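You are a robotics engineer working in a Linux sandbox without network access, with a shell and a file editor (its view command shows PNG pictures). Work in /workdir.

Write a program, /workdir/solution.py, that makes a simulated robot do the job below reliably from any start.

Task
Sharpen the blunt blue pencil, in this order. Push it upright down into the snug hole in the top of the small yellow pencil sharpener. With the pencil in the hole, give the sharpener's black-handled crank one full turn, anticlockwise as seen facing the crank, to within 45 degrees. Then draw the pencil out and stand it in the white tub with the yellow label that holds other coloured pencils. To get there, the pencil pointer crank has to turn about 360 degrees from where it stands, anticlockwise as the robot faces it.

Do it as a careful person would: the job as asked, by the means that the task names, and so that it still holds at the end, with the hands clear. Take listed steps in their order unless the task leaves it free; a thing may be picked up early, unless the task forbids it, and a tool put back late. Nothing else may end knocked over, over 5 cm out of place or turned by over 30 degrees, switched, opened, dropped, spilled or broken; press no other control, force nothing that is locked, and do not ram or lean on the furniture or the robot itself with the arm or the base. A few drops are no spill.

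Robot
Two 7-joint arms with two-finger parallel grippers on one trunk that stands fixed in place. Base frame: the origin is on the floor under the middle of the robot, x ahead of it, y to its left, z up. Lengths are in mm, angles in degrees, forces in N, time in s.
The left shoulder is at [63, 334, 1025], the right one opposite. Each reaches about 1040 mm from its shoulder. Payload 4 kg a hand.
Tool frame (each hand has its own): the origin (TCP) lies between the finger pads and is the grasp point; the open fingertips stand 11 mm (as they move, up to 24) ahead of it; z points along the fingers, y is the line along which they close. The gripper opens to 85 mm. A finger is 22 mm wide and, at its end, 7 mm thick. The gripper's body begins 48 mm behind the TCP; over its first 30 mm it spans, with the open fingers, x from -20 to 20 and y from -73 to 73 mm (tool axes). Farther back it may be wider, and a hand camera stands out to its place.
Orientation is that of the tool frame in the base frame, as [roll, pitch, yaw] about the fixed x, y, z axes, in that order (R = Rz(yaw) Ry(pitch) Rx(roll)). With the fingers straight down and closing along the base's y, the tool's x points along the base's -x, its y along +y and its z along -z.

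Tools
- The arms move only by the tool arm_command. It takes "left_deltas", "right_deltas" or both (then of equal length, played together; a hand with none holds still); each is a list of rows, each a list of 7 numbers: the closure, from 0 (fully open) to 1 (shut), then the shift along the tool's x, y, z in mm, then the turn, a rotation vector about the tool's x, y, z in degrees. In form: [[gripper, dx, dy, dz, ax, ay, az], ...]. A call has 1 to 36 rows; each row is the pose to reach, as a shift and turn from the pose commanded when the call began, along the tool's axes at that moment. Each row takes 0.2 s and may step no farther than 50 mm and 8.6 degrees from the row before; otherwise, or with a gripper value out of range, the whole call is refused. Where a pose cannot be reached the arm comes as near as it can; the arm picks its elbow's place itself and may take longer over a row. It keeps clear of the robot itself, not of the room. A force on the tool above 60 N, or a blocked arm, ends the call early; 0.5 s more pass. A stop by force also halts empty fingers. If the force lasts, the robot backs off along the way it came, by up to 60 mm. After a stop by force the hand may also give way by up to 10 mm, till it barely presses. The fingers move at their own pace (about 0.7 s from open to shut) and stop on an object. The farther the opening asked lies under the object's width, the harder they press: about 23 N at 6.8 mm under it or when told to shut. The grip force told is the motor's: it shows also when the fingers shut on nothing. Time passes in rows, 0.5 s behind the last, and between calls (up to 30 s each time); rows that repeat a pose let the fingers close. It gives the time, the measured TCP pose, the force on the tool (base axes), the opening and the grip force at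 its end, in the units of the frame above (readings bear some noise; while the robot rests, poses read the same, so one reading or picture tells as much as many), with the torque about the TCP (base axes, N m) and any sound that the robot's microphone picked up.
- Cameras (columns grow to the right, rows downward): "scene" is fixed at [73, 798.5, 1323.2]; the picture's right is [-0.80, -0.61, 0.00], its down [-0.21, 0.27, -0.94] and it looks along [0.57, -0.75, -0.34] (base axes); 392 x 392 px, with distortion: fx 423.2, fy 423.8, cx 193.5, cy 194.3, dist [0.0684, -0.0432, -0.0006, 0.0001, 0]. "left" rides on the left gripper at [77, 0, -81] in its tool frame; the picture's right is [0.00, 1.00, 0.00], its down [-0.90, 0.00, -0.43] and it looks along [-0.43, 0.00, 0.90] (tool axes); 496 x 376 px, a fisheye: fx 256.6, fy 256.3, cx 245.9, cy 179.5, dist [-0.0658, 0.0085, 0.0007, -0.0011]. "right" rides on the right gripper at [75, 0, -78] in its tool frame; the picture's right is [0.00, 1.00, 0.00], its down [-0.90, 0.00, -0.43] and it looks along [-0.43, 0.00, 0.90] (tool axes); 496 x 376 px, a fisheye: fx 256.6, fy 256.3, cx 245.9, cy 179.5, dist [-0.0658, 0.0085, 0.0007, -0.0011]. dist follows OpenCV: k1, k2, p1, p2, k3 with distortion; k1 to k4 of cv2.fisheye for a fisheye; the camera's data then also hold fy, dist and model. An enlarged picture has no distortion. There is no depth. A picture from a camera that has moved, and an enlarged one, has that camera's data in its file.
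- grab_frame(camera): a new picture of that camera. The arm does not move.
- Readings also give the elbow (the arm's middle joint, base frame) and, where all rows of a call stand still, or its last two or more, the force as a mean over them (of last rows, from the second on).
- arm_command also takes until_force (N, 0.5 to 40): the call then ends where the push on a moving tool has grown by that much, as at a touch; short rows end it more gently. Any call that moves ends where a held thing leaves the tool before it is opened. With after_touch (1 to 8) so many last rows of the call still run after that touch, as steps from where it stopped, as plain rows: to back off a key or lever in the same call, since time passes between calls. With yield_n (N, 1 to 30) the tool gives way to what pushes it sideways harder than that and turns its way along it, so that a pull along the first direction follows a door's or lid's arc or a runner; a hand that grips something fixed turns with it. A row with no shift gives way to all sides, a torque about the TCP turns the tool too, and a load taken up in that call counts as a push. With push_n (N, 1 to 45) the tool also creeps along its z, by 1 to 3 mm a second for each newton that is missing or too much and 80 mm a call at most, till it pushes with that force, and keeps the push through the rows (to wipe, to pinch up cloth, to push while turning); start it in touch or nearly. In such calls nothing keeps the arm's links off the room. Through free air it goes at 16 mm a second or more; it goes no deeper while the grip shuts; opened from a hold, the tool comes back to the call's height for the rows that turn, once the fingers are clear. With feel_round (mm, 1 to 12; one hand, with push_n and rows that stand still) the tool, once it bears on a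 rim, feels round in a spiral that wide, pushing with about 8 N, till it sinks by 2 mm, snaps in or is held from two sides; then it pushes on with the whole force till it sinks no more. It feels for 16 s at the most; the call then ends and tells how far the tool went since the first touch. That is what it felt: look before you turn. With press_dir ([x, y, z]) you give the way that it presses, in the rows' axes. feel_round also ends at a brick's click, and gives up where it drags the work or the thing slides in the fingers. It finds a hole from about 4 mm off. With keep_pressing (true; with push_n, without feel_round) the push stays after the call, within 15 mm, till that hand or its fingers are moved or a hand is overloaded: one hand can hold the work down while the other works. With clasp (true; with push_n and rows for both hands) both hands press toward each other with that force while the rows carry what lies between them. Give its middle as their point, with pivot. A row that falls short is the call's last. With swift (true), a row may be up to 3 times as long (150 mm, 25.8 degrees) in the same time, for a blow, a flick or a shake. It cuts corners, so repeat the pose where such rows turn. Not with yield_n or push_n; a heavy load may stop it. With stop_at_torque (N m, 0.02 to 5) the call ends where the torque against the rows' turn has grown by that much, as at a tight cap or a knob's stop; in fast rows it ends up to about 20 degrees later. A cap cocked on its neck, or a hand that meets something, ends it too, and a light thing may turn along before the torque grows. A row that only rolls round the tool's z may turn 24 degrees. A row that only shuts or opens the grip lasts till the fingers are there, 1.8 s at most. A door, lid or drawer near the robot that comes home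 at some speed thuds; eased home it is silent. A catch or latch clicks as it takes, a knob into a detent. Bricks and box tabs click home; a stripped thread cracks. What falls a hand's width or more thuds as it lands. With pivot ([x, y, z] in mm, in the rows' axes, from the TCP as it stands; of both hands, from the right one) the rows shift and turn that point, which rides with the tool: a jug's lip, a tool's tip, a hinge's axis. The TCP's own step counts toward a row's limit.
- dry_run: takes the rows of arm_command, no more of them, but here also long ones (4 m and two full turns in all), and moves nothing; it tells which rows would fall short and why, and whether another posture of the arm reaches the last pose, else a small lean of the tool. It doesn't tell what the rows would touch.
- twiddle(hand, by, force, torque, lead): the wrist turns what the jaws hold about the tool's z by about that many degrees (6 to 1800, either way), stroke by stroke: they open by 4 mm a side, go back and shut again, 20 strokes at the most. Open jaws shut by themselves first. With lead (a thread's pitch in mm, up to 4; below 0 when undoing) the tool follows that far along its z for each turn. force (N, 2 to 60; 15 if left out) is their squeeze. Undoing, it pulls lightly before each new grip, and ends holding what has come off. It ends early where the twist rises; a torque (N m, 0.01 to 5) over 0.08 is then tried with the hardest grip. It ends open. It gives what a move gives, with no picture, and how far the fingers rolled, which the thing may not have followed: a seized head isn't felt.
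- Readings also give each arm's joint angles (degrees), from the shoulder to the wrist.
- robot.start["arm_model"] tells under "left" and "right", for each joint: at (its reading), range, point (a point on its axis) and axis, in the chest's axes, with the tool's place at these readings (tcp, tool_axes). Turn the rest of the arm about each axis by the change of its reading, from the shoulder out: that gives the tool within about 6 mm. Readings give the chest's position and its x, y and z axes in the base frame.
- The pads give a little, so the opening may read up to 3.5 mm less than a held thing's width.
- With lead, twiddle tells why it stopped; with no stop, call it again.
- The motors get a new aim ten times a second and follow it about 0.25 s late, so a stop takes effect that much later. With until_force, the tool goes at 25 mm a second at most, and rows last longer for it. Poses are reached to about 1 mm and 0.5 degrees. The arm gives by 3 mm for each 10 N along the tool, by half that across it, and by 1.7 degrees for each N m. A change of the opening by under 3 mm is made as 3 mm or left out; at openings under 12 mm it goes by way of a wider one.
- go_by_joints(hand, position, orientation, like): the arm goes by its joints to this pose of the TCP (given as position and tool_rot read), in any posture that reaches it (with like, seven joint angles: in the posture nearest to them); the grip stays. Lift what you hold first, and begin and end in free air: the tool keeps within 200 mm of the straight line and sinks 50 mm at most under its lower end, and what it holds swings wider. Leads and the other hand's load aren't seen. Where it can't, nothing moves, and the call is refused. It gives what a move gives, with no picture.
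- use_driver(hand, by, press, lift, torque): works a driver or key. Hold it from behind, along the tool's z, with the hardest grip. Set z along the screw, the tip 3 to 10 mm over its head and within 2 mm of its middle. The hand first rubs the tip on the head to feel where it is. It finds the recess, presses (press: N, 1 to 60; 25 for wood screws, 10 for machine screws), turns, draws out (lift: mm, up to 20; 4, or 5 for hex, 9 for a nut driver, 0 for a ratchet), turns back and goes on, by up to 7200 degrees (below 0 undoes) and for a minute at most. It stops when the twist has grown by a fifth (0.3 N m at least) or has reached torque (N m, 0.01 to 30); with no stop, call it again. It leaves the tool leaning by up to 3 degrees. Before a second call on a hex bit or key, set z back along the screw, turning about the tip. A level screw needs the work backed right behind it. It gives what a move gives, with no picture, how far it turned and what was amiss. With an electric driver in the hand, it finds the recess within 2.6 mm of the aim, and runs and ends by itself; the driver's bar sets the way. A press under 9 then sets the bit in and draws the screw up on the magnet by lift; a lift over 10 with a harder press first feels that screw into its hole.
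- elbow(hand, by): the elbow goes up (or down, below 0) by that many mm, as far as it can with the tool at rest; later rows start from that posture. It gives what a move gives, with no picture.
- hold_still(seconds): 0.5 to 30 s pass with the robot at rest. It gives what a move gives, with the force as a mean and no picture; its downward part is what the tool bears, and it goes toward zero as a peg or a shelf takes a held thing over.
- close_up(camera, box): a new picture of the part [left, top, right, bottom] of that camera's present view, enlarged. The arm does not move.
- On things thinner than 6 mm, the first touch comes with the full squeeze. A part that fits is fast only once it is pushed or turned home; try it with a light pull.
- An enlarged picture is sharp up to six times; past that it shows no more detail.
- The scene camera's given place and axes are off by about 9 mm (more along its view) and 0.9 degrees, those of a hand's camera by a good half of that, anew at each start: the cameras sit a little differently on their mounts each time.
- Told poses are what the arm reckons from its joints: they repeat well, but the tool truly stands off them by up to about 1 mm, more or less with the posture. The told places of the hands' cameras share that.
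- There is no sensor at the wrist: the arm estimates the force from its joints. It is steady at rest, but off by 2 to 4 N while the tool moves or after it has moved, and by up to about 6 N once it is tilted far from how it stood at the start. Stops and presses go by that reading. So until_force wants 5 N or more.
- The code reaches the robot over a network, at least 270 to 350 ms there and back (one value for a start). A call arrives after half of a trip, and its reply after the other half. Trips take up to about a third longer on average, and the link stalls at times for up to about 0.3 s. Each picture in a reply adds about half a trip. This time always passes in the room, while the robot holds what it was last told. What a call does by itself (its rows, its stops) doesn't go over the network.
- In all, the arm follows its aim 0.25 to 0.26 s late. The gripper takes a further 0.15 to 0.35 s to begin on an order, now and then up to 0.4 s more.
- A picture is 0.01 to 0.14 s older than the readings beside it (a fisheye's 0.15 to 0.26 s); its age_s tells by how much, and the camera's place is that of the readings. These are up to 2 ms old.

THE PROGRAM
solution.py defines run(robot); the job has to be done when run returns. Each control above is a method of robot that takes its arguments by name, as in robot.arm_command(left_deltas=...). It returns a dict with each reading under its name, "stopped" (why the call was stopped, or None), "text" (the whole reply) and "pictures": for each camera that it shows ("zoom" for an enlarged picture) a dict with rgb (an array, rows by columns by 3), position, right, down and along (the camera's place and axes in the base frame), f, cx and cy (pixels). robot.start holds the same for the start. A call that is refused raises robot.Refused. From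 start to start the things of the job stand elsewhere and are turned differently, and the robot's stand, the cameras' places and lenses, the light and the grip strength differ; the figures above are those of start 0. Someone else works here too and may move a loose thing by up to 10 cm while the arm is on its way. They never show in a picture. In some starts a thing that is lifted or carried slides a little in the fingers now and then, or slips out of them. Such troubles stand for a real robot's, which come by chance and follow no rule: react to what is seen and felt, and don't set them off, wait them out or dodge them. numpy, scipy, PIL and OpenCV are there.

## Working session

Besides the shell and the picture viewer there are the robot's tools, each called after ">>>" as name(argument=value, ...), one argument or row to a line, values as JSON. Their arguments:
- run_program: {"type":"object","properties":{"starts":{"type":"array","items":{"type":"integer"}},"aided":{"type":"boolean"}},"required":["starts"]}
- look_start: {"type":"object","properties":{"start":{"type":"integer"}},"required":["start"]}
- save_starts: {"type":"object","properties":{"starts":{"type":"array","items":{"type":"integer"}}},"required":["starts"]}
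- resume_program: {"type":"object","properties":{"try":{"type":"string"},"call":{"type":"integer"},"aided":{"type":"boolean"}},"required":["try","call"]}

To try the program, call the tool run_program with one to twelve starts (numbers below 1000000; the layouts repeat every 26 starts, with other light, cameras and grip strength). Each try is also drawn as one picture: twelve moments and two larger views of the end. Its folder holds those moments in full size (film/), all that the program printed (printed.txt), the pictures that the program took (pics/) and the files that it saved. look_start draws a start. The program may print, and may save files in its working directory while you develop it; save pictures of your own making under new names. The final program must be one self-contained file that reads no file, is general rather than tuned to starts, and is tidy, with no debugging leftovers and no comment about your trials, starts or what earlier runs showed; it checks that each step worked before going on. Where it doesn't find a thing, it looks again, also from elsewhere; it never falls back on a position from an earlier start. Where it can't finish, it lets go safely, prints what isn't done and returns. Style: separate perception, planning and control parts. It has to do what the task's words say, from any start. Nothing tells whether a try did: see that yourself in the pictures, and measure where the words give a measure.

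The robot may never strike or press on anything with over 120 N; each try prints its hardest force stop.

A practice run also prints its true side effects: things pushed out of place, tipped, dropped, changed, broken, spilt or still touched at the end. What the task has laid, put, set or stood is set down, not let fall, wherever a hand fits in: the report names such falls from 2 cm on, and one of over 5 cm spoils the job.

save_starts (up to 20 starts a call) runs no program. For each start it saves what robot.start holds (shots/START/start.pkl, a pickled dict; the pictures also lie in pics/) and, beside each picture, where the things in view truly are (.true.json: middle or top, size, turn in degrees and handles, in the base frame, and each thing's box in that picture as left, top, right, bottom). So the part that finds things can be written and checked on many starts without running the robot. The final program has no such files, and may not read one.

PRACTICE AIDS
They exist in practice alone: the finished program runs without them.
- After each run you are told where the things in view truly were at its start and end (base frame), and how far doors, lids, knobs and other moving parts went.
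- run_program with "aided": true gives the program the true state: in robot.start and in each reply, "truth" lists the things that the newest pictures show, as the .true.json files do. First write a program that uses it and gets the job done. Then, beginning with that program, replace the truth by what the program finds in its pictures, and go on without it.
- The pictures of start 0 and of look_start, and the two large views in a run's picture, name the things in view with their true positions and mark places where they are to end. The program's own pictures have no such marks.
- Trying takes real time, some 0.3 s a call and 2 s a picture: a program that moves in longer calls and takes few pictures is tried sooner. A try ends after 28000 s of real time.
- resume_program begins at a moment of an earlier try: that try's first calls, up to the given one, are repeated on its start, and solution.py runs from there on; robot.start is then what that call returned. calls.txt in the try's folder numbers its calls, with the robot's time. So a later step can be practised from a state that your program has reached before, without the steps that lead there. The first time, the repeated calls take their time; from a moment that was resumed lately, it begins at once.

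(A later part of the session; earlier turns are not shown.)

View /workdir/runs/015_start5/film.png

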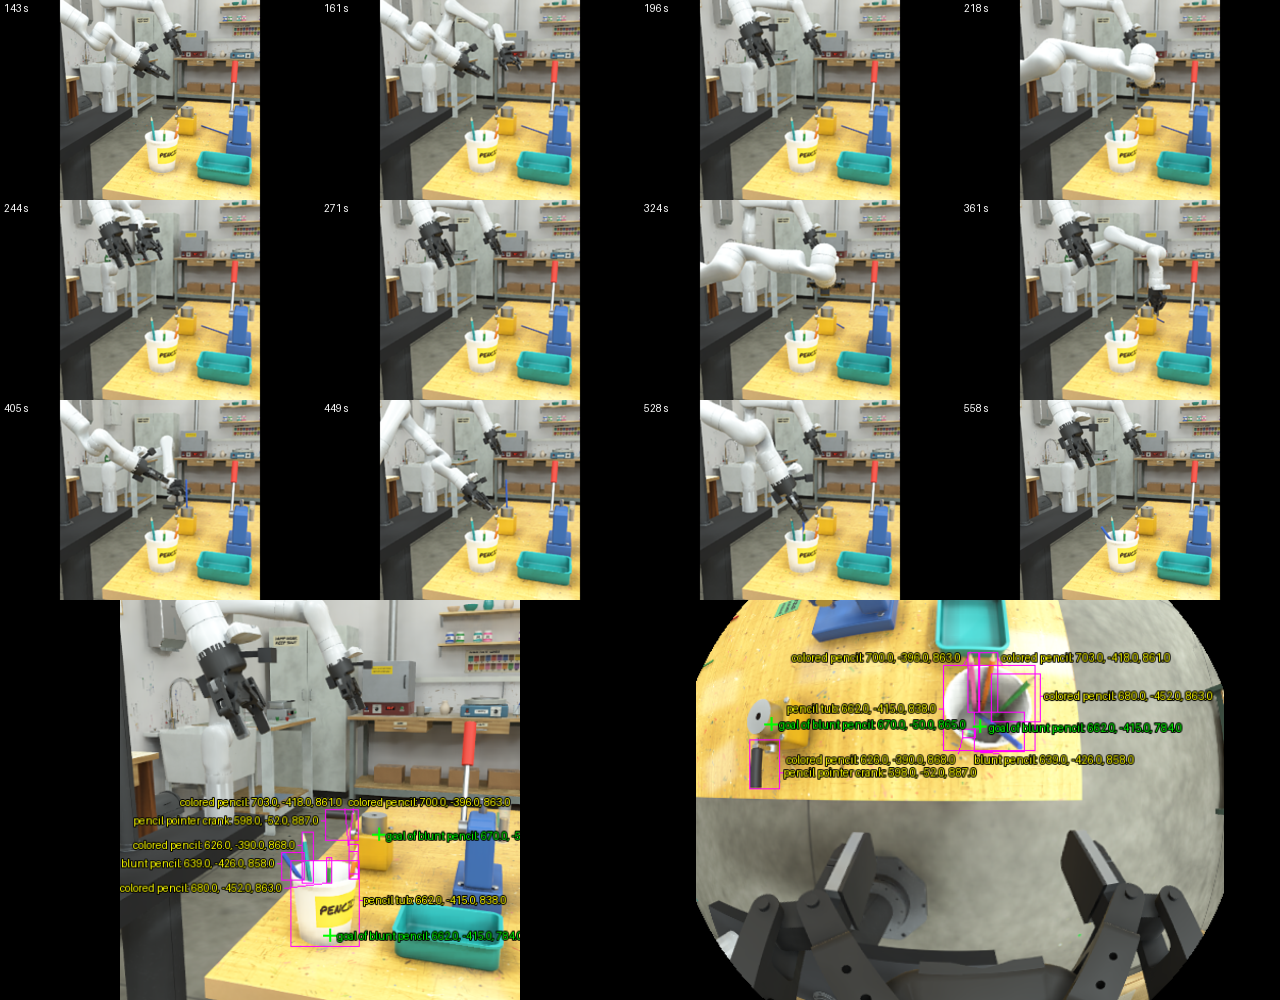

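>>> run_program(
  starts=[10,11,13,17,14,15],
  aided=true,
)

```text
start 10: the program ran to its end; ended at 336 s after 178 calls; force stops 0; side effects: none; picture: runs/016_start10/film.png
truly, at the start (base frame, mm): blunt pencil middle [750.0, 285.0, 783.0], turned -180.0 degrees; pencil pointer hole top [670.0, -50.0, 865.0], turned -180.0 degrees; pencil pointer crank middle [598.0, -50.0, 887.0], turned to 0.0 degrees (shut 0.0, open 360.0); colored pencil middle [557.0, -262.0, 863.0], turned -117.0 degrees; colored pencil middle [559.0, -303.0, 861.0], turned -58.0 degrees; colored pencil middle [575.0, -318.0, 863.0], turned -27.0 degrees
truly, at the end (base frame, mm): blunt pencil middle [583.0, -255.0, 862.0], turned 8.0 degrees; pencil pointer hole top [670.0, -50.0, 865.0], turned -180.0 degrees; pencil pointer crank middle [598.0, -51.0, 887.0], turned to 358.4 degrees (shut 0.0, open 360.0); table pencils top [594.0, -284.0, 784.0], turned -88.0 degrees; colored pencil middle [574.0, -321.0, 863.0], turned -28.0 degrees; colored pencil middle [559.0, -306.0, 861.0], turned -58.0 degrees; colored pencil middle [557.0, -264.0, 863.0], turned -118.0 degrees; colored pencil middle [637.0, -282.0, 868.0], turned 92.0 degrees; pencil tub middle [594.0, -284.0, 838.0], turned -88.0 degrees
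truly, parts that move: pencil pointer crank turns from 0 (shut) to 360 (open) degrees: 0 at the start, -1 to 358.4 on the way, 358.4 at the end; eyelet press lever turns from 0 (shut) to 65 (open) degrees: -0 at the start, -0 to -0 on the way, -0 at the end; eyelet press ram slides from 0 (shut) to 20 (open) mm: -0 at the start, -0 to -0 on the way, -0 at the end; seal embosser lever turns from 0 (shut) to 65 (open) degrees: -0 at the start, -0 to -0 on the way, -0 at the end
6. 150. 153. 156. 159. 207. 210. 213. 216. 234. 237. 240. 243. 357.] []
  209.2 TUB [ 592.17 -282.25  895.52] | true {'centre': [594.0, -281.0, 838.0], 'tilt': 0, 'foot_top_z': [780.0, 895.0]}
  209.2 plan to turn the crank 10 -7.36
  209.2 cranking right [575.61 -51.41 904.76] [ 0.77 -0.   -0.64]
  227.8 crank 44.91 26.4 [-0.2, -2.2, -0.7] [ 0.05  0.41 -0.21]
  234.8 crank 139.05 21.4 [-3.6, 2.9, 4.4] [0.05 6.19 6.2 ]
  241.6 crank 223.27 26.1 [-0.6, -0.7, 1.7] [ 0.62 -0.06  1.25]
  247.7 crank 317.41 22.1 [-1.7, -2.7, -10.3] [ 0.22 -0.76 -1.85]
  253.6 crank 362.0 26.4 [-0.6, -3.2, 0.0] [0.28 0.29 0.1 ]
  272.6 HOLE [669.44 -51.8  906.04] | true {'top': [670.0, -50.0, 865.0]}
  272.6 rod 247 247 [-0.01 -1.22] 0.0 123.5 7.7
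  272.6 rod 235 244 [-0.06 -2.39] 1.0 124.0 7.3
  272.6 STANDING Rod(a=array([671.09, -54.06, 917.01]), b=array([ 672.93,  -61.78, 1036.56])) | true {'centre': [671.0, -55.0, 950.0], 'tilt': 4, 'foot_top_z': [865.0, 1035.0]}
  272.6 crank rough 0 7.83
  272.6 rod 106 106 [-0.01  1.85] 0.0 55.5 20.15
  272.6 rod 112 112 [-0.    0.86] 0.0 55.5 20.0
  272.6 crank [-0.27 -2.18] [ 0.43  0.33 -0.45 -0.38]
  272.6 CRANK -2.18 358.17 | true {'centre': [598.0, -51.0, 887.0], 'now': 358.4}
  283.9 width 6.9
  290.2 plan to stand the pencil in the tub 92 -38.15
  290.2 standing [ 593.01 -290.2   784.52] [-0.04  0.37  0.93] [ 0.5   0.05 -0.87]
  295.7 stayed Spot(score=np.float32(1.4404937), at=array([ 591.72, -282.36,  895.52]))
  301.6 stayed Spot(score=np.float32(1.5848053), at=array([ 593.34, -281.94,  895.52]))
  308.9 stop right stopped in row 9 (right hand): the force on the tool changed by as much as was asked; the commanded pose now lies on the row's line, as far along as the tool got [ 589.  -291.   957.7] [-0.6, -1.2, 1.3]
  310.4 FLOOR True 10.39 | true {'centre': [594.0, -291.0, 869.0], 'tilt': 0, 'foot_top_z': [784.0, 954.0]}
  310.4 stayed Spot(score=np.float32(1.5632051), at=array([ 594.57, -283.62,  895.52]))
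  324.2 spot spot_tub 2.28 [ 591.84 -285.53  895.52]
  324.2 circle [ 591.72 -284.92  895.52] 58.42 0.9
  324.2 tub [ 591.72 -284.92  895.52] [  0.   3.   6. 108. 111. 114. 117. 150. 153. 156. 159. 207. 210. 213. 216. 234. 237. 240. 243.] [108. 111. 114. 117.]
  324.2 TUB [ 591.72 -284.92  895.52] | true {'centre': [594.0, -284.0, 838.0], 'tilt': 0, 'foot_top_z': [780.0, 895.0]}
  331.1 JOINTS right [34.5  2.5 46.4 94.4 -7.8 59.7 14.3] [-9.33  2.82 -0.48 93.5  -4.32 59.01 10.27]
The pencil is sharpened and stands in the tub.

start 11: the program ran to its end; ended at 327 s after 176 calls; force stops 0; side effects: none; picture: runs/016_start11/film.png
truly, at the start (base frame, mm): blunt pencil middle [750.0, 335.0, 783.0], turned 180.0 degrees; pencil pointer hole top [670.0, 0.0, 865.0], turned 180.0 degrees; pencil pointer crank middle [598.0, 0.0, 887.0], turned to 0.0 degrees (shut 0.0, open 360.0); table pencils top [600.0, -476.0, 784.0], turned 128.0 degrees; colored pencil middle [594.0, -435.0, 863.0], turned -172.0 degrees; colored pencil middle [615.0, -438.0, 861.0], turned 158.0 degrees; colored pencil middle [566.0, -503.0, 868.0], turned -52.0 degrees; colored pencil middle [641.0, -470.0, 863.0], turned 98.0 degrees
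truly, at the end (base frame, mm): blunt pencil middle [568.0, -473.0, 862.0], turned 58.0 degrees; pencil pointer hole top [670.0, 0.0, 865.0], turned 180.0 degrees; pencil pointer crank middle [598.0, 0.0, 887.0], turned to 360.8 degrees (shut 0.0, open 360.0); table pencils top [599.0, -478.0, 784.0], turned 128.0 degrees; colored pencil middle [593.0, -436.0, 863.0], turned -172.0 degrees; colored pencil middle [614.0, -439.0, 861.0], turned 158.0 degrees; colored pencil middle [565.0, -504.0, 868.0], turned -52.0 degrees; colored pencil middle [640.0, -472.0, 863.0], turned 98.0 degrees; pencil tub middle [599.0, -478.0, 838.0], turned 128.0 degrees
truly, parts that move: pencil pointer crank turns from 0 (shut) to 360 (open) degrees: 0 at the start, 0 to 360.8 on the way, 360.8 at the end; eyelet press lever turns from 0 (shut) to 65 (open) degrees: -0 at the start, -0 to -0 on the way, -0 at the end; eyelet press ram slides from 0 (shut) to 20 (open) mm: -0 at the start, -0 to -0 on the way, -0 at the end; seal embosser lever turns from 0 (shut) to 65 (open) degrees: -0 at the start, -0 to -0 on the way, -0 at the end
602.37 -475.62  895.46]
  203.4 circle [ 600.37 -475.73  895.46] 58.12 0.94
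  203.4 tub [ 600.37 -475.73  895.46] [  6.   9.  12.  66.  69.  72.  75.  96.  99. 102. 105. 213. 216. 219.] []
  203.4 TUB [ 600.37 -475.73  895.46] | true {'centre': [600.0, -476.0, 838.0], 'tilt': 0, 'foot_top_z': [780.0, 895.0]}
  203.4 plan to turn the crank 8 -6.2
  203.4 cranking right [578.11  -0.05 903.57] [ 0.77 -0.   -0.64]
  223.2 crank 44.34 25.8 [-2.3, 1.1, 1.6] [-0.41  1.24  0.49]
  229.3 crank 138.64 21.8 [-7.7, 0.3, 11.8] [-1.41  0.9   8.1 ]
  235.4 crank 223.02 25.8 [-2.8, 2.3, 2.5] [0.09 0.73 0.36]
  241.7 crank 317.33 22.1 [-1.4, -3.6, -11.0] [-0.41 -5.21 -7.34]
  247.0 crank 362.0 26.5 [-2.0, 0.0, 0.2] [-0.81  0.61  0.05]
  266.0 HOLE [671.94   0.18 904.83] | true {'top': [670.0, 0.0, 865.0]}
  266.0 rod 255 255 [0.   0.02] 0.0 127.5 7.2
  266.0 rod 255 255 [ 0.   -0.34] 0.0 127.5 6.8
  266.0 STANDING Rod(a=array([671.99,  -0.26, 913.3 ]), b=array([ 671.7 ,   -0.46, 1034.85])) | true {'centre': [669.0, -1.0, 950.0], 'tilt': 0, 'foot_top_z': [865.0, 1035.0]}
  266.0 crank rough 6 7.67
  266.0 rod 104 104 [-0.05  1.27] 0.0 55.0 20.0
  266.0 rod 109 109 [-0.05  0.64] 0.0 54.5 19.7
  266.0 crank [0.  0.5] [ 0.21  0.13 -0.23 -0.14]
  266.0 CRANK 0.5 360.46 | true {'centre': [598.0, 0.0, 887.0], 'now': 360.8}
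  276.4 width 6.8
  282.5 plan to stand the pencil in the tub 70 -39.37
  282.5 standing [ 607.68 -478.98  784.46] [-0.34  0.15  0.93] [ 0.28  0.41 -0.87]
  289.9 stayed Spot(score=np.float32(1.1582129), at=array([ 602.49, -477.47,  895.46]))
  295.7 stayed Spot(score=np.float32(1.4115463), at=array([ 603.29, -476.87,  895.46]))
  303.7 stop right stopped in row 13 (right hand): the force on the tool changed by as much as was asked; the commanded pose now lies on the row's line, as far along as the tool got [ 606.7 -482.3  947.1] [-1.1, 1.1, 1.5]
  305.1 FLOOR True -0.16 | true {'centre': [608.0, -480.0, 869.0], 'tilt': 0, 'foot_top_z': [784.0, 954.0]}
  305.1 stayed Spot(score=np.float32(1.3118652), at=array([ 603.95, -477.41,  895.46]))
  320.0 spot spot_tub 2.44 [ 599.3  -477.59  895.46]
  320.0 circle [ 599.42 -477.12  895.46] 58.15 0.92
  320.0 tub [ 599.42 -477.12  895.46] [  6.   9.  12.  66.  69.  72.  75.  96.  99. 102. 105. 165. 168. 171. 174. 210. 213. 216. 219.] [165. 168. 171. 174.]
  320.0 TUB [ 599.42 -477.12  895.46] | true {'centre': [599.0, -478.0, 838.0], 'tilt': 0, 'foot_top_z': [780.0, 895.0]}
The pencil is sharpened and stands in the tub.

start 13: the program ran to its end; ended at 420 s after 214 calls; force stops 0; side effects: none; picture: runs/016_start13/film.png
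truly, at the start (base frame, mm): blunt pencil middle [750.0, 335.0, 783.0], turned 180.0 degrees; pencil pointer hole top [670.0, 0.0, 865.0], turned 180.0 degrees; pencil pointer crank middle [598.0, 0.0, 887.0], turned to 0.0 degrees (shut 0.0, open 360.0); table pencils top [661.0, -408.0, 784.0], turned -61.0 degrees
truly, at the end (base frame, mm): blunt pencil middle [647.0, -381.0, 862.0], turned -115.0 degrees; pencil pointer hole top [670.0, 0.0, 865.0], turned 180.0 degrees; pencil pointer crank middle [598.0, 0.0, 887.0], turned to 359.8 degrees (shut 0.0, open 360.0); table pencils top [662.0, -409.0, 784.0], turned -61.0 degrees; colored pencil middle [620.0, -409.0, 863.0], turned -90.0 degrees; colored pencil middle [641.0, -445.0, 861.0], turned -31.0 degrees; colored pencil middle [661.0, -451.0, 863.0], turned -1.0 degrees; colored pencil middle [699.0, -388.0, 868.0], turned 120.0 degrees; pencil tub middle [662.0, -409.0, 838.0], turned -61.0 degrees
truly, parts that move: pencil pointer crank turns from 0 (shut) to 360 (open) degrees: 0 at the start, -0.4 to 359.8 on the way, 359.8 at the end; eyelet press lever turns from 0 (shut) to 65 (open) degrees: -0 at the start, -0 to -0 on the way, -0 at the end; eyelet press ram slides from 0 (shut) to 20 (open) mm: -0 at the start, -0 to -0 on the way, -0 at the end; seal embosser lever turns from 0 (shut) to 65 (open) degrees: -0 at the start, -0 to -0 on the way, -0 at the end
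6.0 circle [ 658.21 -408.38  895.09] 58.15 0.94
  296.0 tub [ 658.21 -408.38  895.09] [ 27.  30.  33.  36. 174. 177. 180. 183. 231. 234. 237. 240. 261. 264. 267. 270.] []
  296.0 TUB [ 658.21 -408.38  895.09] | true {'centre': [661.0, -408.0, 838.0], 'tilt': 0, 'foot_top_z': [780.0, 895.0]}
  296.0 plan to turn the crank 8 -6.83
  296.0 cranking right [574.94  -0.8  903.86] [ 0.77 -0.   -0.64]
  315.7 crank 44.61 26.5 [-2.3, -1.9, 0.0] [-0.09  0.16 -0.3 ]
  321.8 crank 138.84 21.2 [-4.6, -2.5, 9.1] [-0.89 -1.14  4.35]
  327.9 crank 223.14 26.5 [-1.4, 1.3, 2.9] [-0.69  0.36  0.15]
  334.1 crank 317.37 21.6 [-1.0, 1.7, -8.5] [-0.89  1.34 -2.5 ]
  339.3 crank 362.0 26.5 [-1.9, -1.1, 0.9] [-0.64  0.01 -0.56]
  358.2 HOLE [668.77  -0.88 905.13] | true {'top': [670.0, 0.0, 865.0]}
  358.2 rod 253 253 [-0.   -0.51] 0.0 126.5 6.8
  358.2 rod 255 255 [ 0.   -0.38] 0.0 128.0 6.9
  358.2 STANDING Rod(a=array([669.29,  -0.9 , 913.31]), b=array([ 669.34,   -0.84, 1033.84])) | true {'centre': [670.0, -1.0, 950.0], 'tilt': 0, 'foot_top_z': [865.0, 1035.0]}
  358.2 crank rough -6 7.83
  358.2 rod 103 103 [ 0.05 -1.22] 0.0 54.5 19.7
  358.2 rod 108 108 [ 0.05 -1.38] 0.0 54.0 19.5
  358.2 crank [-0.17 -0.43] [ 0.09  0.04 -0.09 -0.05]
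  358.2 CRANK -0.43 359.64 | true {'centre': [598.0, 0.0, 887.0], 'now': 359.8}
  369.2 width 8.0
  375.4 plan to stand the pencil in the tub 80 -46.83
  375.4 standing [ 661.46 -415.69  784.09] [-0.15  0.34  0.93] [ 0.11 -0.49 -0.87]
  382.1 stayed Spot(score=np.float32(1.2657077), at=array([ 659.92, -407.74,  895.09]))
  387.8 stayed Spot(score=np.float32(1.5240039), at=array([ 658.46, -408.19,  895.09]))
  396.3 stop right stopped in row 14 (right hand): the force on the tool changed by as much as was asked; the commanded pose now lies on the row's line, as far along as the tool got [ 660.9 -411.7  945.1] [0.6, -0.6, -0.1]
  397.6 FLOOR True -1.78 | true {'centre': [662.0, -416.0, 869.0], 'tilt': 0, 'foot_top_z': [784.0, 954.0]}
  397.6 stayed Spot(score=np.float32(1.1996609), at=array([ 659.89, -409.56,  895.09]))
  412.8 spot spot_tub 2.38 [ 660.06 -409.43  895.09]
  412.8 circle [ 658.99 -409.32  895.09] 58.2 0.92
  412.8 tub [ 658.99 -409.32  895.09] [ 27.  30.  33.  36. 114. 117. 120. 123. 174. 177. 180. 183. 231. 234. 237. 240. 261. 264. 267. 270.] [114. 117. 120. 123.]
  412.8 TUB [ 658.99 -409.32  895.09] | true {'centre': [662.0, -409.0, 838.0], 'tilt': 0, 'foot_top_z': [780.0, 895.0]}
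The pencil is sharpened and stands in the tub.

start 17: the program ran to its end; ended at 333 s after 178 calls; force stops 0; side effects: none; picture: runs/016_start17/film.png
truly, at the start (base frame, mm): blunt pencil middle [750.0, 385.0, 783.0], turned 180.0 degrees; pencil pointer hole top [670.0, 50.0, 865.0], turned 180.0 degrees; pencil pointer crank middle [598.0, 50.0, 887.0], turned to 0.0 degrees (shut 0.0, open 360.0); table pencils top [659.0, -398.0, 784.0], turned -155.0 degrees; colored pencil middle [625.0, -374.0, 861.0], turned -125.0 degrees; colored pencil middle [663.0, -357.0, 863.0], turned 175.0 degrees; colored pencil middle [617.0, -394.0, 863.0], turned -95.0 degrees
truly, at the end (base frame, mm): blunt pencil middle [636.0, -419.0, 862.0], turned -8.0 degrees; pencil pointer hole top [670.0, 50.0, 865.0], turned 180.0 degrees; pencil pointer crank middle [598.0, 49.0, 887.0], turned to 359.3 degrees (shut 0.0, open 360.0); table pencils top [658.0, -398.0, 784.0], turned -155.0 degrees; colored pencil middle [617.0, -394.0, 863.0], turned -95.0 degrees; colored pencil middle [625.0, -374.0, 861.0], turned -125.0 degrees; colored pencil middle [662.0, -356.0, 863.0], turned 175.0 degrees; colored pencil middle [676.0, -437.0, 868.0], turned 25.0 degrees; pencil tub middle [658.0, -398.0, 838.0], turned -155.0 degrees
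truly, parts that move: pencil pointer crank turns from 0 (shut) to 360 (open) degrees: 0 at the start, -1.3 to 359.3 on the way, 359.3 at the end; eyelet press lever turns from 0 (shut) to 65 (open) degrees: -0 at the start, -0 to -0 on the way, -0 at the end; eyelet press ram slides from 0 (shut) to 20 (open) mm: -0 at the start, -0 to -0 on the way, -0 at the end; seal embosser lever turns from 0 (shut) to 65 (open) degrees: -0 at the start, -0 to -0 on the way, -0 at the end
3 [ 660.48 -398.28  895.15]
  210.7 circle [ 659.75 -398.82  895.15] 58.17 0.94
  210.7 tub [ 659.75 -398.82  895.15] [ 84.  87.  90. 141. 144. 147. 150. 171. 174. 177. 288. 291. 294. 297.] []
  210.7 TUB [ 659.75 -398.82  895.15] | true {'centre': [659.0, -398.0, 838.0], 'tilt': 0, 'foot_top_z': [780.0, 895.0]}
  210.7 plan to turn the crank 8 -6.71
  210.7 cranking right [578.5   49.13 903.77] [ 0.77 -0.   -0.64]
  230.3 crank 44.47 26.2 [3.2, -1.4, 3.4] [0.29 0.09 0.39]
  236.7 crank 138.74 21.1 [-0.5, -1.3, 7.2] [0.09 1.58 4.  ]
  242.8 crank 223.08 25.9 [2.3, -0.3, 2.1] [0.52 0.8  0.06]
  248.9 crank 317.35 21.8 [2.7, -0.3, -8.1] [-0.08  1.31 -2.6 ]
  254.2 crank 362.0 26.2 [1.5, -1.2, 2.6] [ 0.7  -0.14 -0.56]
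  272.7 HOLE [672.33  49.27 905.03] | true {'top': [670.0, 50.0, 865.0]}
  272.7 rod 237 239 [-0.03 -1.85] 0.0 120.0 7.8
  272.7 rod 233 247 [-0.1  -3.13] 1.0 123.5 7.4
  272.7 STANDING Rod(a=array([674.83,  46.41, 916.47]), b=array([ 679.69,   35.97, 1034.22])) | true {'centre': [673.0, 44.0, 950.0], 'tilt': 6, 'foot_top_z': [865.0, 1035.0]}
  272.7 crank rough -6 7.67
  272.7 rod 103 103 [ 0.05 -0.58] 0.0 54.5 20.0
  272.7 rod 109 110 [ 0.05 -0.93] 0.0 54.5 19.7
  272.7 crank [-0.02 -0.95] [ 0.16  0.09 -0.17 -0.1 ]
  272.7 CRANK -0.95 359.1 | true {'centre': [598.0, 49.0, 887.0], 'now': 359.3}
  283.7 width 6.7
  289.8 plan to stand the pencil in the tub 74 -44.96
  289.8 standing [ 664.46 -392.35  784.15] [-0.22 -0.3   0.93] [ 0.5  -0.05 -0.87]
  296.4 stayed Spot(score=np.float32(1.2835441), at=array([ 659.2 , -398.23,  895.15]))
  302.2 stayed Spot(score=np.float32(1.3857478), at=array([ 660.52, -399.51,  895.15]))
  310.6 stop right stopped in row 14 (right hand): the force on the tool changed by as much as was asked; the commanded pose now lies on the row's line, as far along as the tool got [ 661.4 -392.5  947.1] [1.4, 0.1, 2.5]
  311.9 FLOOR True 0.16 | true {'centre': [662.0, -392.0, 869.0], 'tilt': 1, 'foot_top_z': [784.0, 954.0]}
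  311.9 stayed Spot(score=np.float32(1.2587337), at=array([ 661.13, -399.69,  895.15]))
  325.7 spot spot_tub 2.14 [ 659.04 -398.71  895.15]
  325.7 circle [ 659.27 -398.26  895.15] 58.18 0.93
  325.7 tub [ 659.27 -398.26  895.15] [ 84.  87.  90. 141. 144. 147. 150. 171. 174. 177. 219. 222. 225. 228. 288. 291. 294. 297.] [219. 222. 225. 228.]
  325.7 TUB [ 659.27 -398.26  895.15] | true {'centre': [658.0, -398.0, 838.0], 'tilt': 0, 'foot_top_z': [780.0, 895.0]}
The pencil is sharpened and stands in the tub.

start 14: the program ran to its end; ended at 323 s after 175 calls; force stops 0; side effects: none; picture: runs/016_start14/film.png
truly, at the start (base frame, mm): blunt pencil middle [700.0, 335.0, 783.0], turned 180.0 degrees; pencil pointer hole top [620.0, 0.0, 865.0], turned 180.0 degrees; pencil pointer crank middle [548.0, 0.0, 887.0], turned to 0.0 degrees (shut 0.0, open 360.0); colored pencil middle [664.0, -217.0, 868.0], turned 168.0 degrees; colored pencil middle [627.0, -290.0, 863.0], turned -42.0 degrees
truly, at the end (base frame, mm): blunt pencil middle [634.0, -246.0, 859.0], turned 6.0 degrees; pencil pointer hole top [620.0, 0.0, 865.0], turned 180.0 degrees; pencil pointer crank middle [548.0, 0.0, 887.0], turned to 359.8 degrees (shut 0.0, open 360.0); table pencils top [655.0, -260.0, 784.0], turned -12.0 degrees; colored pencil middle [627.0, -291.0, 863.0], turned -42.0 degrees; colored pencil middle [668.0, -300.0, 861.0], turned 18.0 degrees; colored pencil middle [686.0, -288.0, 863.0], turned 48.0 degrees; colored pencil middle [664.0, -218.0, 868.0], turned 168.0 degrees; pencil tub middle [655.0, -260.0, 838.0], turned -12.0 degrees
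truly, parts that move: pencil pointer crank turns from 0 (shut) to 360 (open) degrees: 0 at the start, -0.6 to 359.8 on the way, 359.8 at the end; eyelet press lever turns from 0 (shut) to 65 (open) degrees: -0 at the start, -0 to -0 on the way, -0 at the end; eyelet press ram slides from 0 (shut) to 20 (open) mm: -0 at the start, -0 to -0 on the way, -0 at the end; seal embosser lever turns from 0 (shut) to 65 (open) degrees: -0 at the start, -0 to -0 on the way, -0 at the end
  81.  84. 222. 225. 228. 279. 282. 285. 288. 291. 312. 315. 318. 321.] []
  197.5 TUB [ 652.21 -260.02  895.11] | true {'centre': [655.0, -259.0, 838.0], 'tilt': 0, 'foot_top_z': [780.0, 895.0]}
  197.5 plan to turn the crank 10 -7.29
  197.5 cranking right [524.41  -1.09 904.22] [ 0.77 -0.   -0.64]
  216.7 crank 44.54 25.5 [-0.3, 0.2, 0.1] [-0.15  0.58  0.84]
  222.7 crank 138.79 21.2 [-2.5, 1.6, 9.1] [-0.65 -0.71  4.75]
  228.7 crank 223.11 26.0 [1.5, 6.6, 2.0] [-0.66  0.9   1.04]
  234.7 crank 317.36 21.6 [-3.4, 3.0, -5.4] [-0.66  1.04  0.51]
  240.0 crank 362.0 26.5 [0.0, 1.0, 1.1] [-0.11  0.74  1.08]
  257.6 HOLE [618.24  -0.94 905.47] | true {'top': [620.0, 0.0, 865.0]}
  257.6 rod 257 258 [0.03 0.93] 0.0 129.5 6.7
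  257.6 rod 245 252 [0.05 2.4 ] 0.0 126.5 7.0
  257.6 STANDING Rod(a=array([616.76,   1.15, 910.88]), b=array([ 611.77,    4.04, 1034.43])) | true {'centre': [616.0, 2.0, 950.0], 'tilt': 3, 'foot_top_z': [865.0, 1035.0]}
  257.6 crank rough 6 7.67
  257.6 rod 105 105 [-0.05  1.92] 0.0 55.5 19.9
  257.6 rod 108 109 [-0.05  1.32] 0.0 54.0 19.7
  257.6 crank [-0.03 -0.44] [ 0.17  0.12 -0.19 -0.14]
  257.6 CRANK -0.44 359.83 | true {'centre': [548.0, 0.0, 887.0], 'now': 359.8}
  268.4 width 8.1
  274.4 plan to stand the pencil in the tub 67 -49.17
  274.4 standing [ 658.68 -264.73  784.11] [-0.3   0.22  0.93] [ 0.44 -0.23 -0.87]
  282.8 stayed Spot(score=np.float32(1.5356016), at=array([ 655.12, -260.28,  895.11]))
  288.4 stayed Spot(score=np.float32(1.593735), at=array([ 653.27, -261.63,  895.11]))
  296.6 stop right stopped in row 15 (right hand): the force on the tool changed by as much as was asked; the commanded pose now lies on the row's line, as far along as the tool got [ 655.4 -261.2  946.9] [0.6, 2.8, 2.2]
  297.9 FLOOR True -0.01 | true {'centre': [660.0, -264.0, 869.0], 'tilt': 0, 'foot_top_z': [784.0, 954.0]}
  297.9 stayed Spot(score=np.float32(1.2300357), at=array([ 653.47, -259.43,  895.11]))
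  312.2 spot spot_tub 2.3 [ 652.97 -261.16  895.11]
  312.2 circle [ 652.17 -261.1   895.11] 58.21 0.92
  312.2 tub [ 652.17 -261.1   895.11] [ 75.  78.  81.  84. 141. 144. 147. 150. 222. 225. 228. 279. 282. 285. 288. 291. 312. 315. 318. 321.] [141. 144. 147. 150.]
  312.2 TUB [ 652.17 -261.1   895.11] | true {'centre': [655.0, -260.0, 838.0], 'tilt': 0, 'foot_top_z': [780.0, 895.0]}
  319.0 JOINTS right [-50.3   5.3 -45.   92.7   1.1  58.4   6.1] [-9.42  2.83 -0.63 93.46 -4.29 59.05 10.21]
The pencil is sharpened and stands in the tub.

start 15: the program ran to its end; ended at 331 s after 178 calls; force stops 0; side effects: none; picture: runs/016_start15/film.png
truly, at the start (base frame, mm): blunt pencil middle [750.0, 335.0, 783.0], turned 180.0 degrees; pencil pointer hole top [670.0, 0.0, 865.0], turned 180.0 degrees; pencil pointer crank middle [598.0, 0.0, 887.0], turned to 0.0 degrees (shut 0.0, open 360.0); table pencils top [578.0, -358.0, 784.0], turned -176.0 degrees; colored pencil middle [540.0, -340.0, 863.0], turned -116.0 degrees; colored pencil middle [555.0, -324.0, 861.0], turned -146.0 degrees; colored pencil middle [596.0, -321.0, 863.0], turned 154.0 degrees
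truly, at the end (base frame, mm): blunt pencil middle [553.0, -377.0, 862.0], turned 31.0 degrees; pencil pointer hole top [670.0, 0.0, 865.0], turned 180.0 degrees; pencil pointer crank middle [598.0, -2.0, 887.0], turned to 357.6 degrees (shut 0.0, open 360.0); table pencils top [579.0, -358.0, 784.0], turned -176.0 degrees; colored pencil middle [582.0, -401.0, 868.0], turned 4.0 degrees; colored pencil middle [541.0, -340.0, 863.0], turned -116.0 degrees; colored pencil middle [556.0, -324.0, 861.0], turned -146.0 degrees; colored pencil middle [597.0, -321.0, 863.0], turned 154.0 degrees; pencil tub middle [579.0, -358.0, 838.0], turned -176.0 degrees
truly, parts that move: pencil pointer crank turns from 0 (shut) to 360 (open) degrees: 0 at the start, -2.1 to 357.6 on the way, 357.6 at the end; eyelet press lever turns from 0 (shut) to 65 (open) degrees: -0 at the start, -0 to -0 on the way, -0 at the end; eyelet press ram slides from 0 (shut) to 20 (open) mm: -0 at the start, -0 to -0 on the way, -0 at the end; seal embosser lever turns from 0 (shut) to 65 (open) degrees: -0 at the start, -0 to -0 on the way, -0 at the end
4 -359.3   894.72]
  208.8 circle [ 578.36 -360.41  894.72] 58.29 0.92
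  208.8 tub [ 578.36 -360.41  894.72] [ 63.  66.  69. 123. 126. 129. 132. 153. 156. 159. 267. 270. 273. 276.] []
  208.8 TUB [ 578.36 -360.41  894.72] | true {'centre': [578.0, -358.0, 838.0], 'tilt': 0, 'foot_top_z': [780.0, 895.0]}
  208.8 plan to turn the crank 12 -7.3
  208.8 cranking right [578.05  -2.89 903.93] [ 0.77  0.   -0.64]
  228.0 crank 44.56 26.4 [-0.2, 0.0, -1.7] [-1.12  0.73  0.53]
  234.6 crank 138.8 21.2 [-0.5, 4.4, 2.6] [-1.22  2.95  2.95]
  240.3 crank 223.12 26.4 [-0.8, 3.4, 0.2] [-0.97  1.65  1.29]
  246.4 crank 317.36 21.6 [1.6, 6.9, -13.7] [-1.67  0.69 -8.84]
  251.2 crank 362.0 26.4 [-1.3, -0.3, -1.7] [-1.04  0.65  0.27]
  270.7 HOLE [671.88  -2.68 905.19] | true {'top': [670.0, 0.0, 865.0]}
  270.7 rod 253 253 [ 0.   -0.55] 0.0 126.5 7.1
  270.7 rod 254 254 [-0.   -0.52] 0.0 127.5 6.5
  270.7 STANDING Rod(a=array([672.46,  -2.83, 913.46]), b=array([ 672.4 ,   -2.94, 1034.06])) | true {'centre': [670.0, -1.0, 950.0], 'tilt': 0, 'foot_top_z': [865.0, 1035.0]}
  270.7 crank rough -6 6.5
  270.7 rod 103 103 [0.05 0.6 ] 0.0 54.5 19.7
  270.7 rod 104 111 [0.05 0.42] 0.0 53.5 19.5
  270.7 crank [ 0.06 -2.51] [ 0.03 -0.02 -0.03  0.03]
  270.7 CRANK -2.51 357.58 | true {'centre': [598.0, -2.0, 887.0], 'now': 357.6}
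  281.5 width 6.8
  287.6 plan to stand the pencil in the tub 77 -47.17
  287.6 standing [ 584.83 -355.7   783.72] [-0.3  -0.22  0.93] [ 0.42  0.27 -0.87]
  294.4 stayed Spot(score=np.float32(1.3467189), at=array([ 579.79, -359.18,  894.72]))
  300.2 stayed Spot(score=np.float32(1.4577851), at=array([ 578.54, -360.53,  894.72]))
  308.4 stop right stopped in row 13 (right hand): the force on the tool changed by as much as was asked; the commanded pose now lies on the row's line, as far along as the tool got [ 580.8 -358.1  946.6] [0.1, 0.8, 0.4]
  309.8 FLOOR True 0.09 | true {'centre': [584.0, -356.0, 869.0], 'tilt': 0, 'foot_top_z': [784.0, 954.0]}
  309.8 stayed Spot(score=np.float32(1.3072841), at=array([ 581.76, -361.21,  894.72]))
  324.2 spot spot_tub 2.23 [ 578.97 -360.33  894.72]
  324.2 circle [ 579.53 -360.36  894.72] 58.24 0.9
  324.2 tub [ 579.53 -360.36  894.72] [ 63.  66.  69.  72. 123. 126. 129. 132. 153. 156. 159. 210. 213. 216. 219. 267. 270. 273. 276.] [210. 213. 216. 219.]
  324.2 TUB [ 579.53 -360.36  894.72] | true {'centre': [579.0, -358.0, 838.0], 'tilt': 0, 'foot_top_z': [780.0, 895.0]}
The pencil is sharpened and stands in the tub.
```

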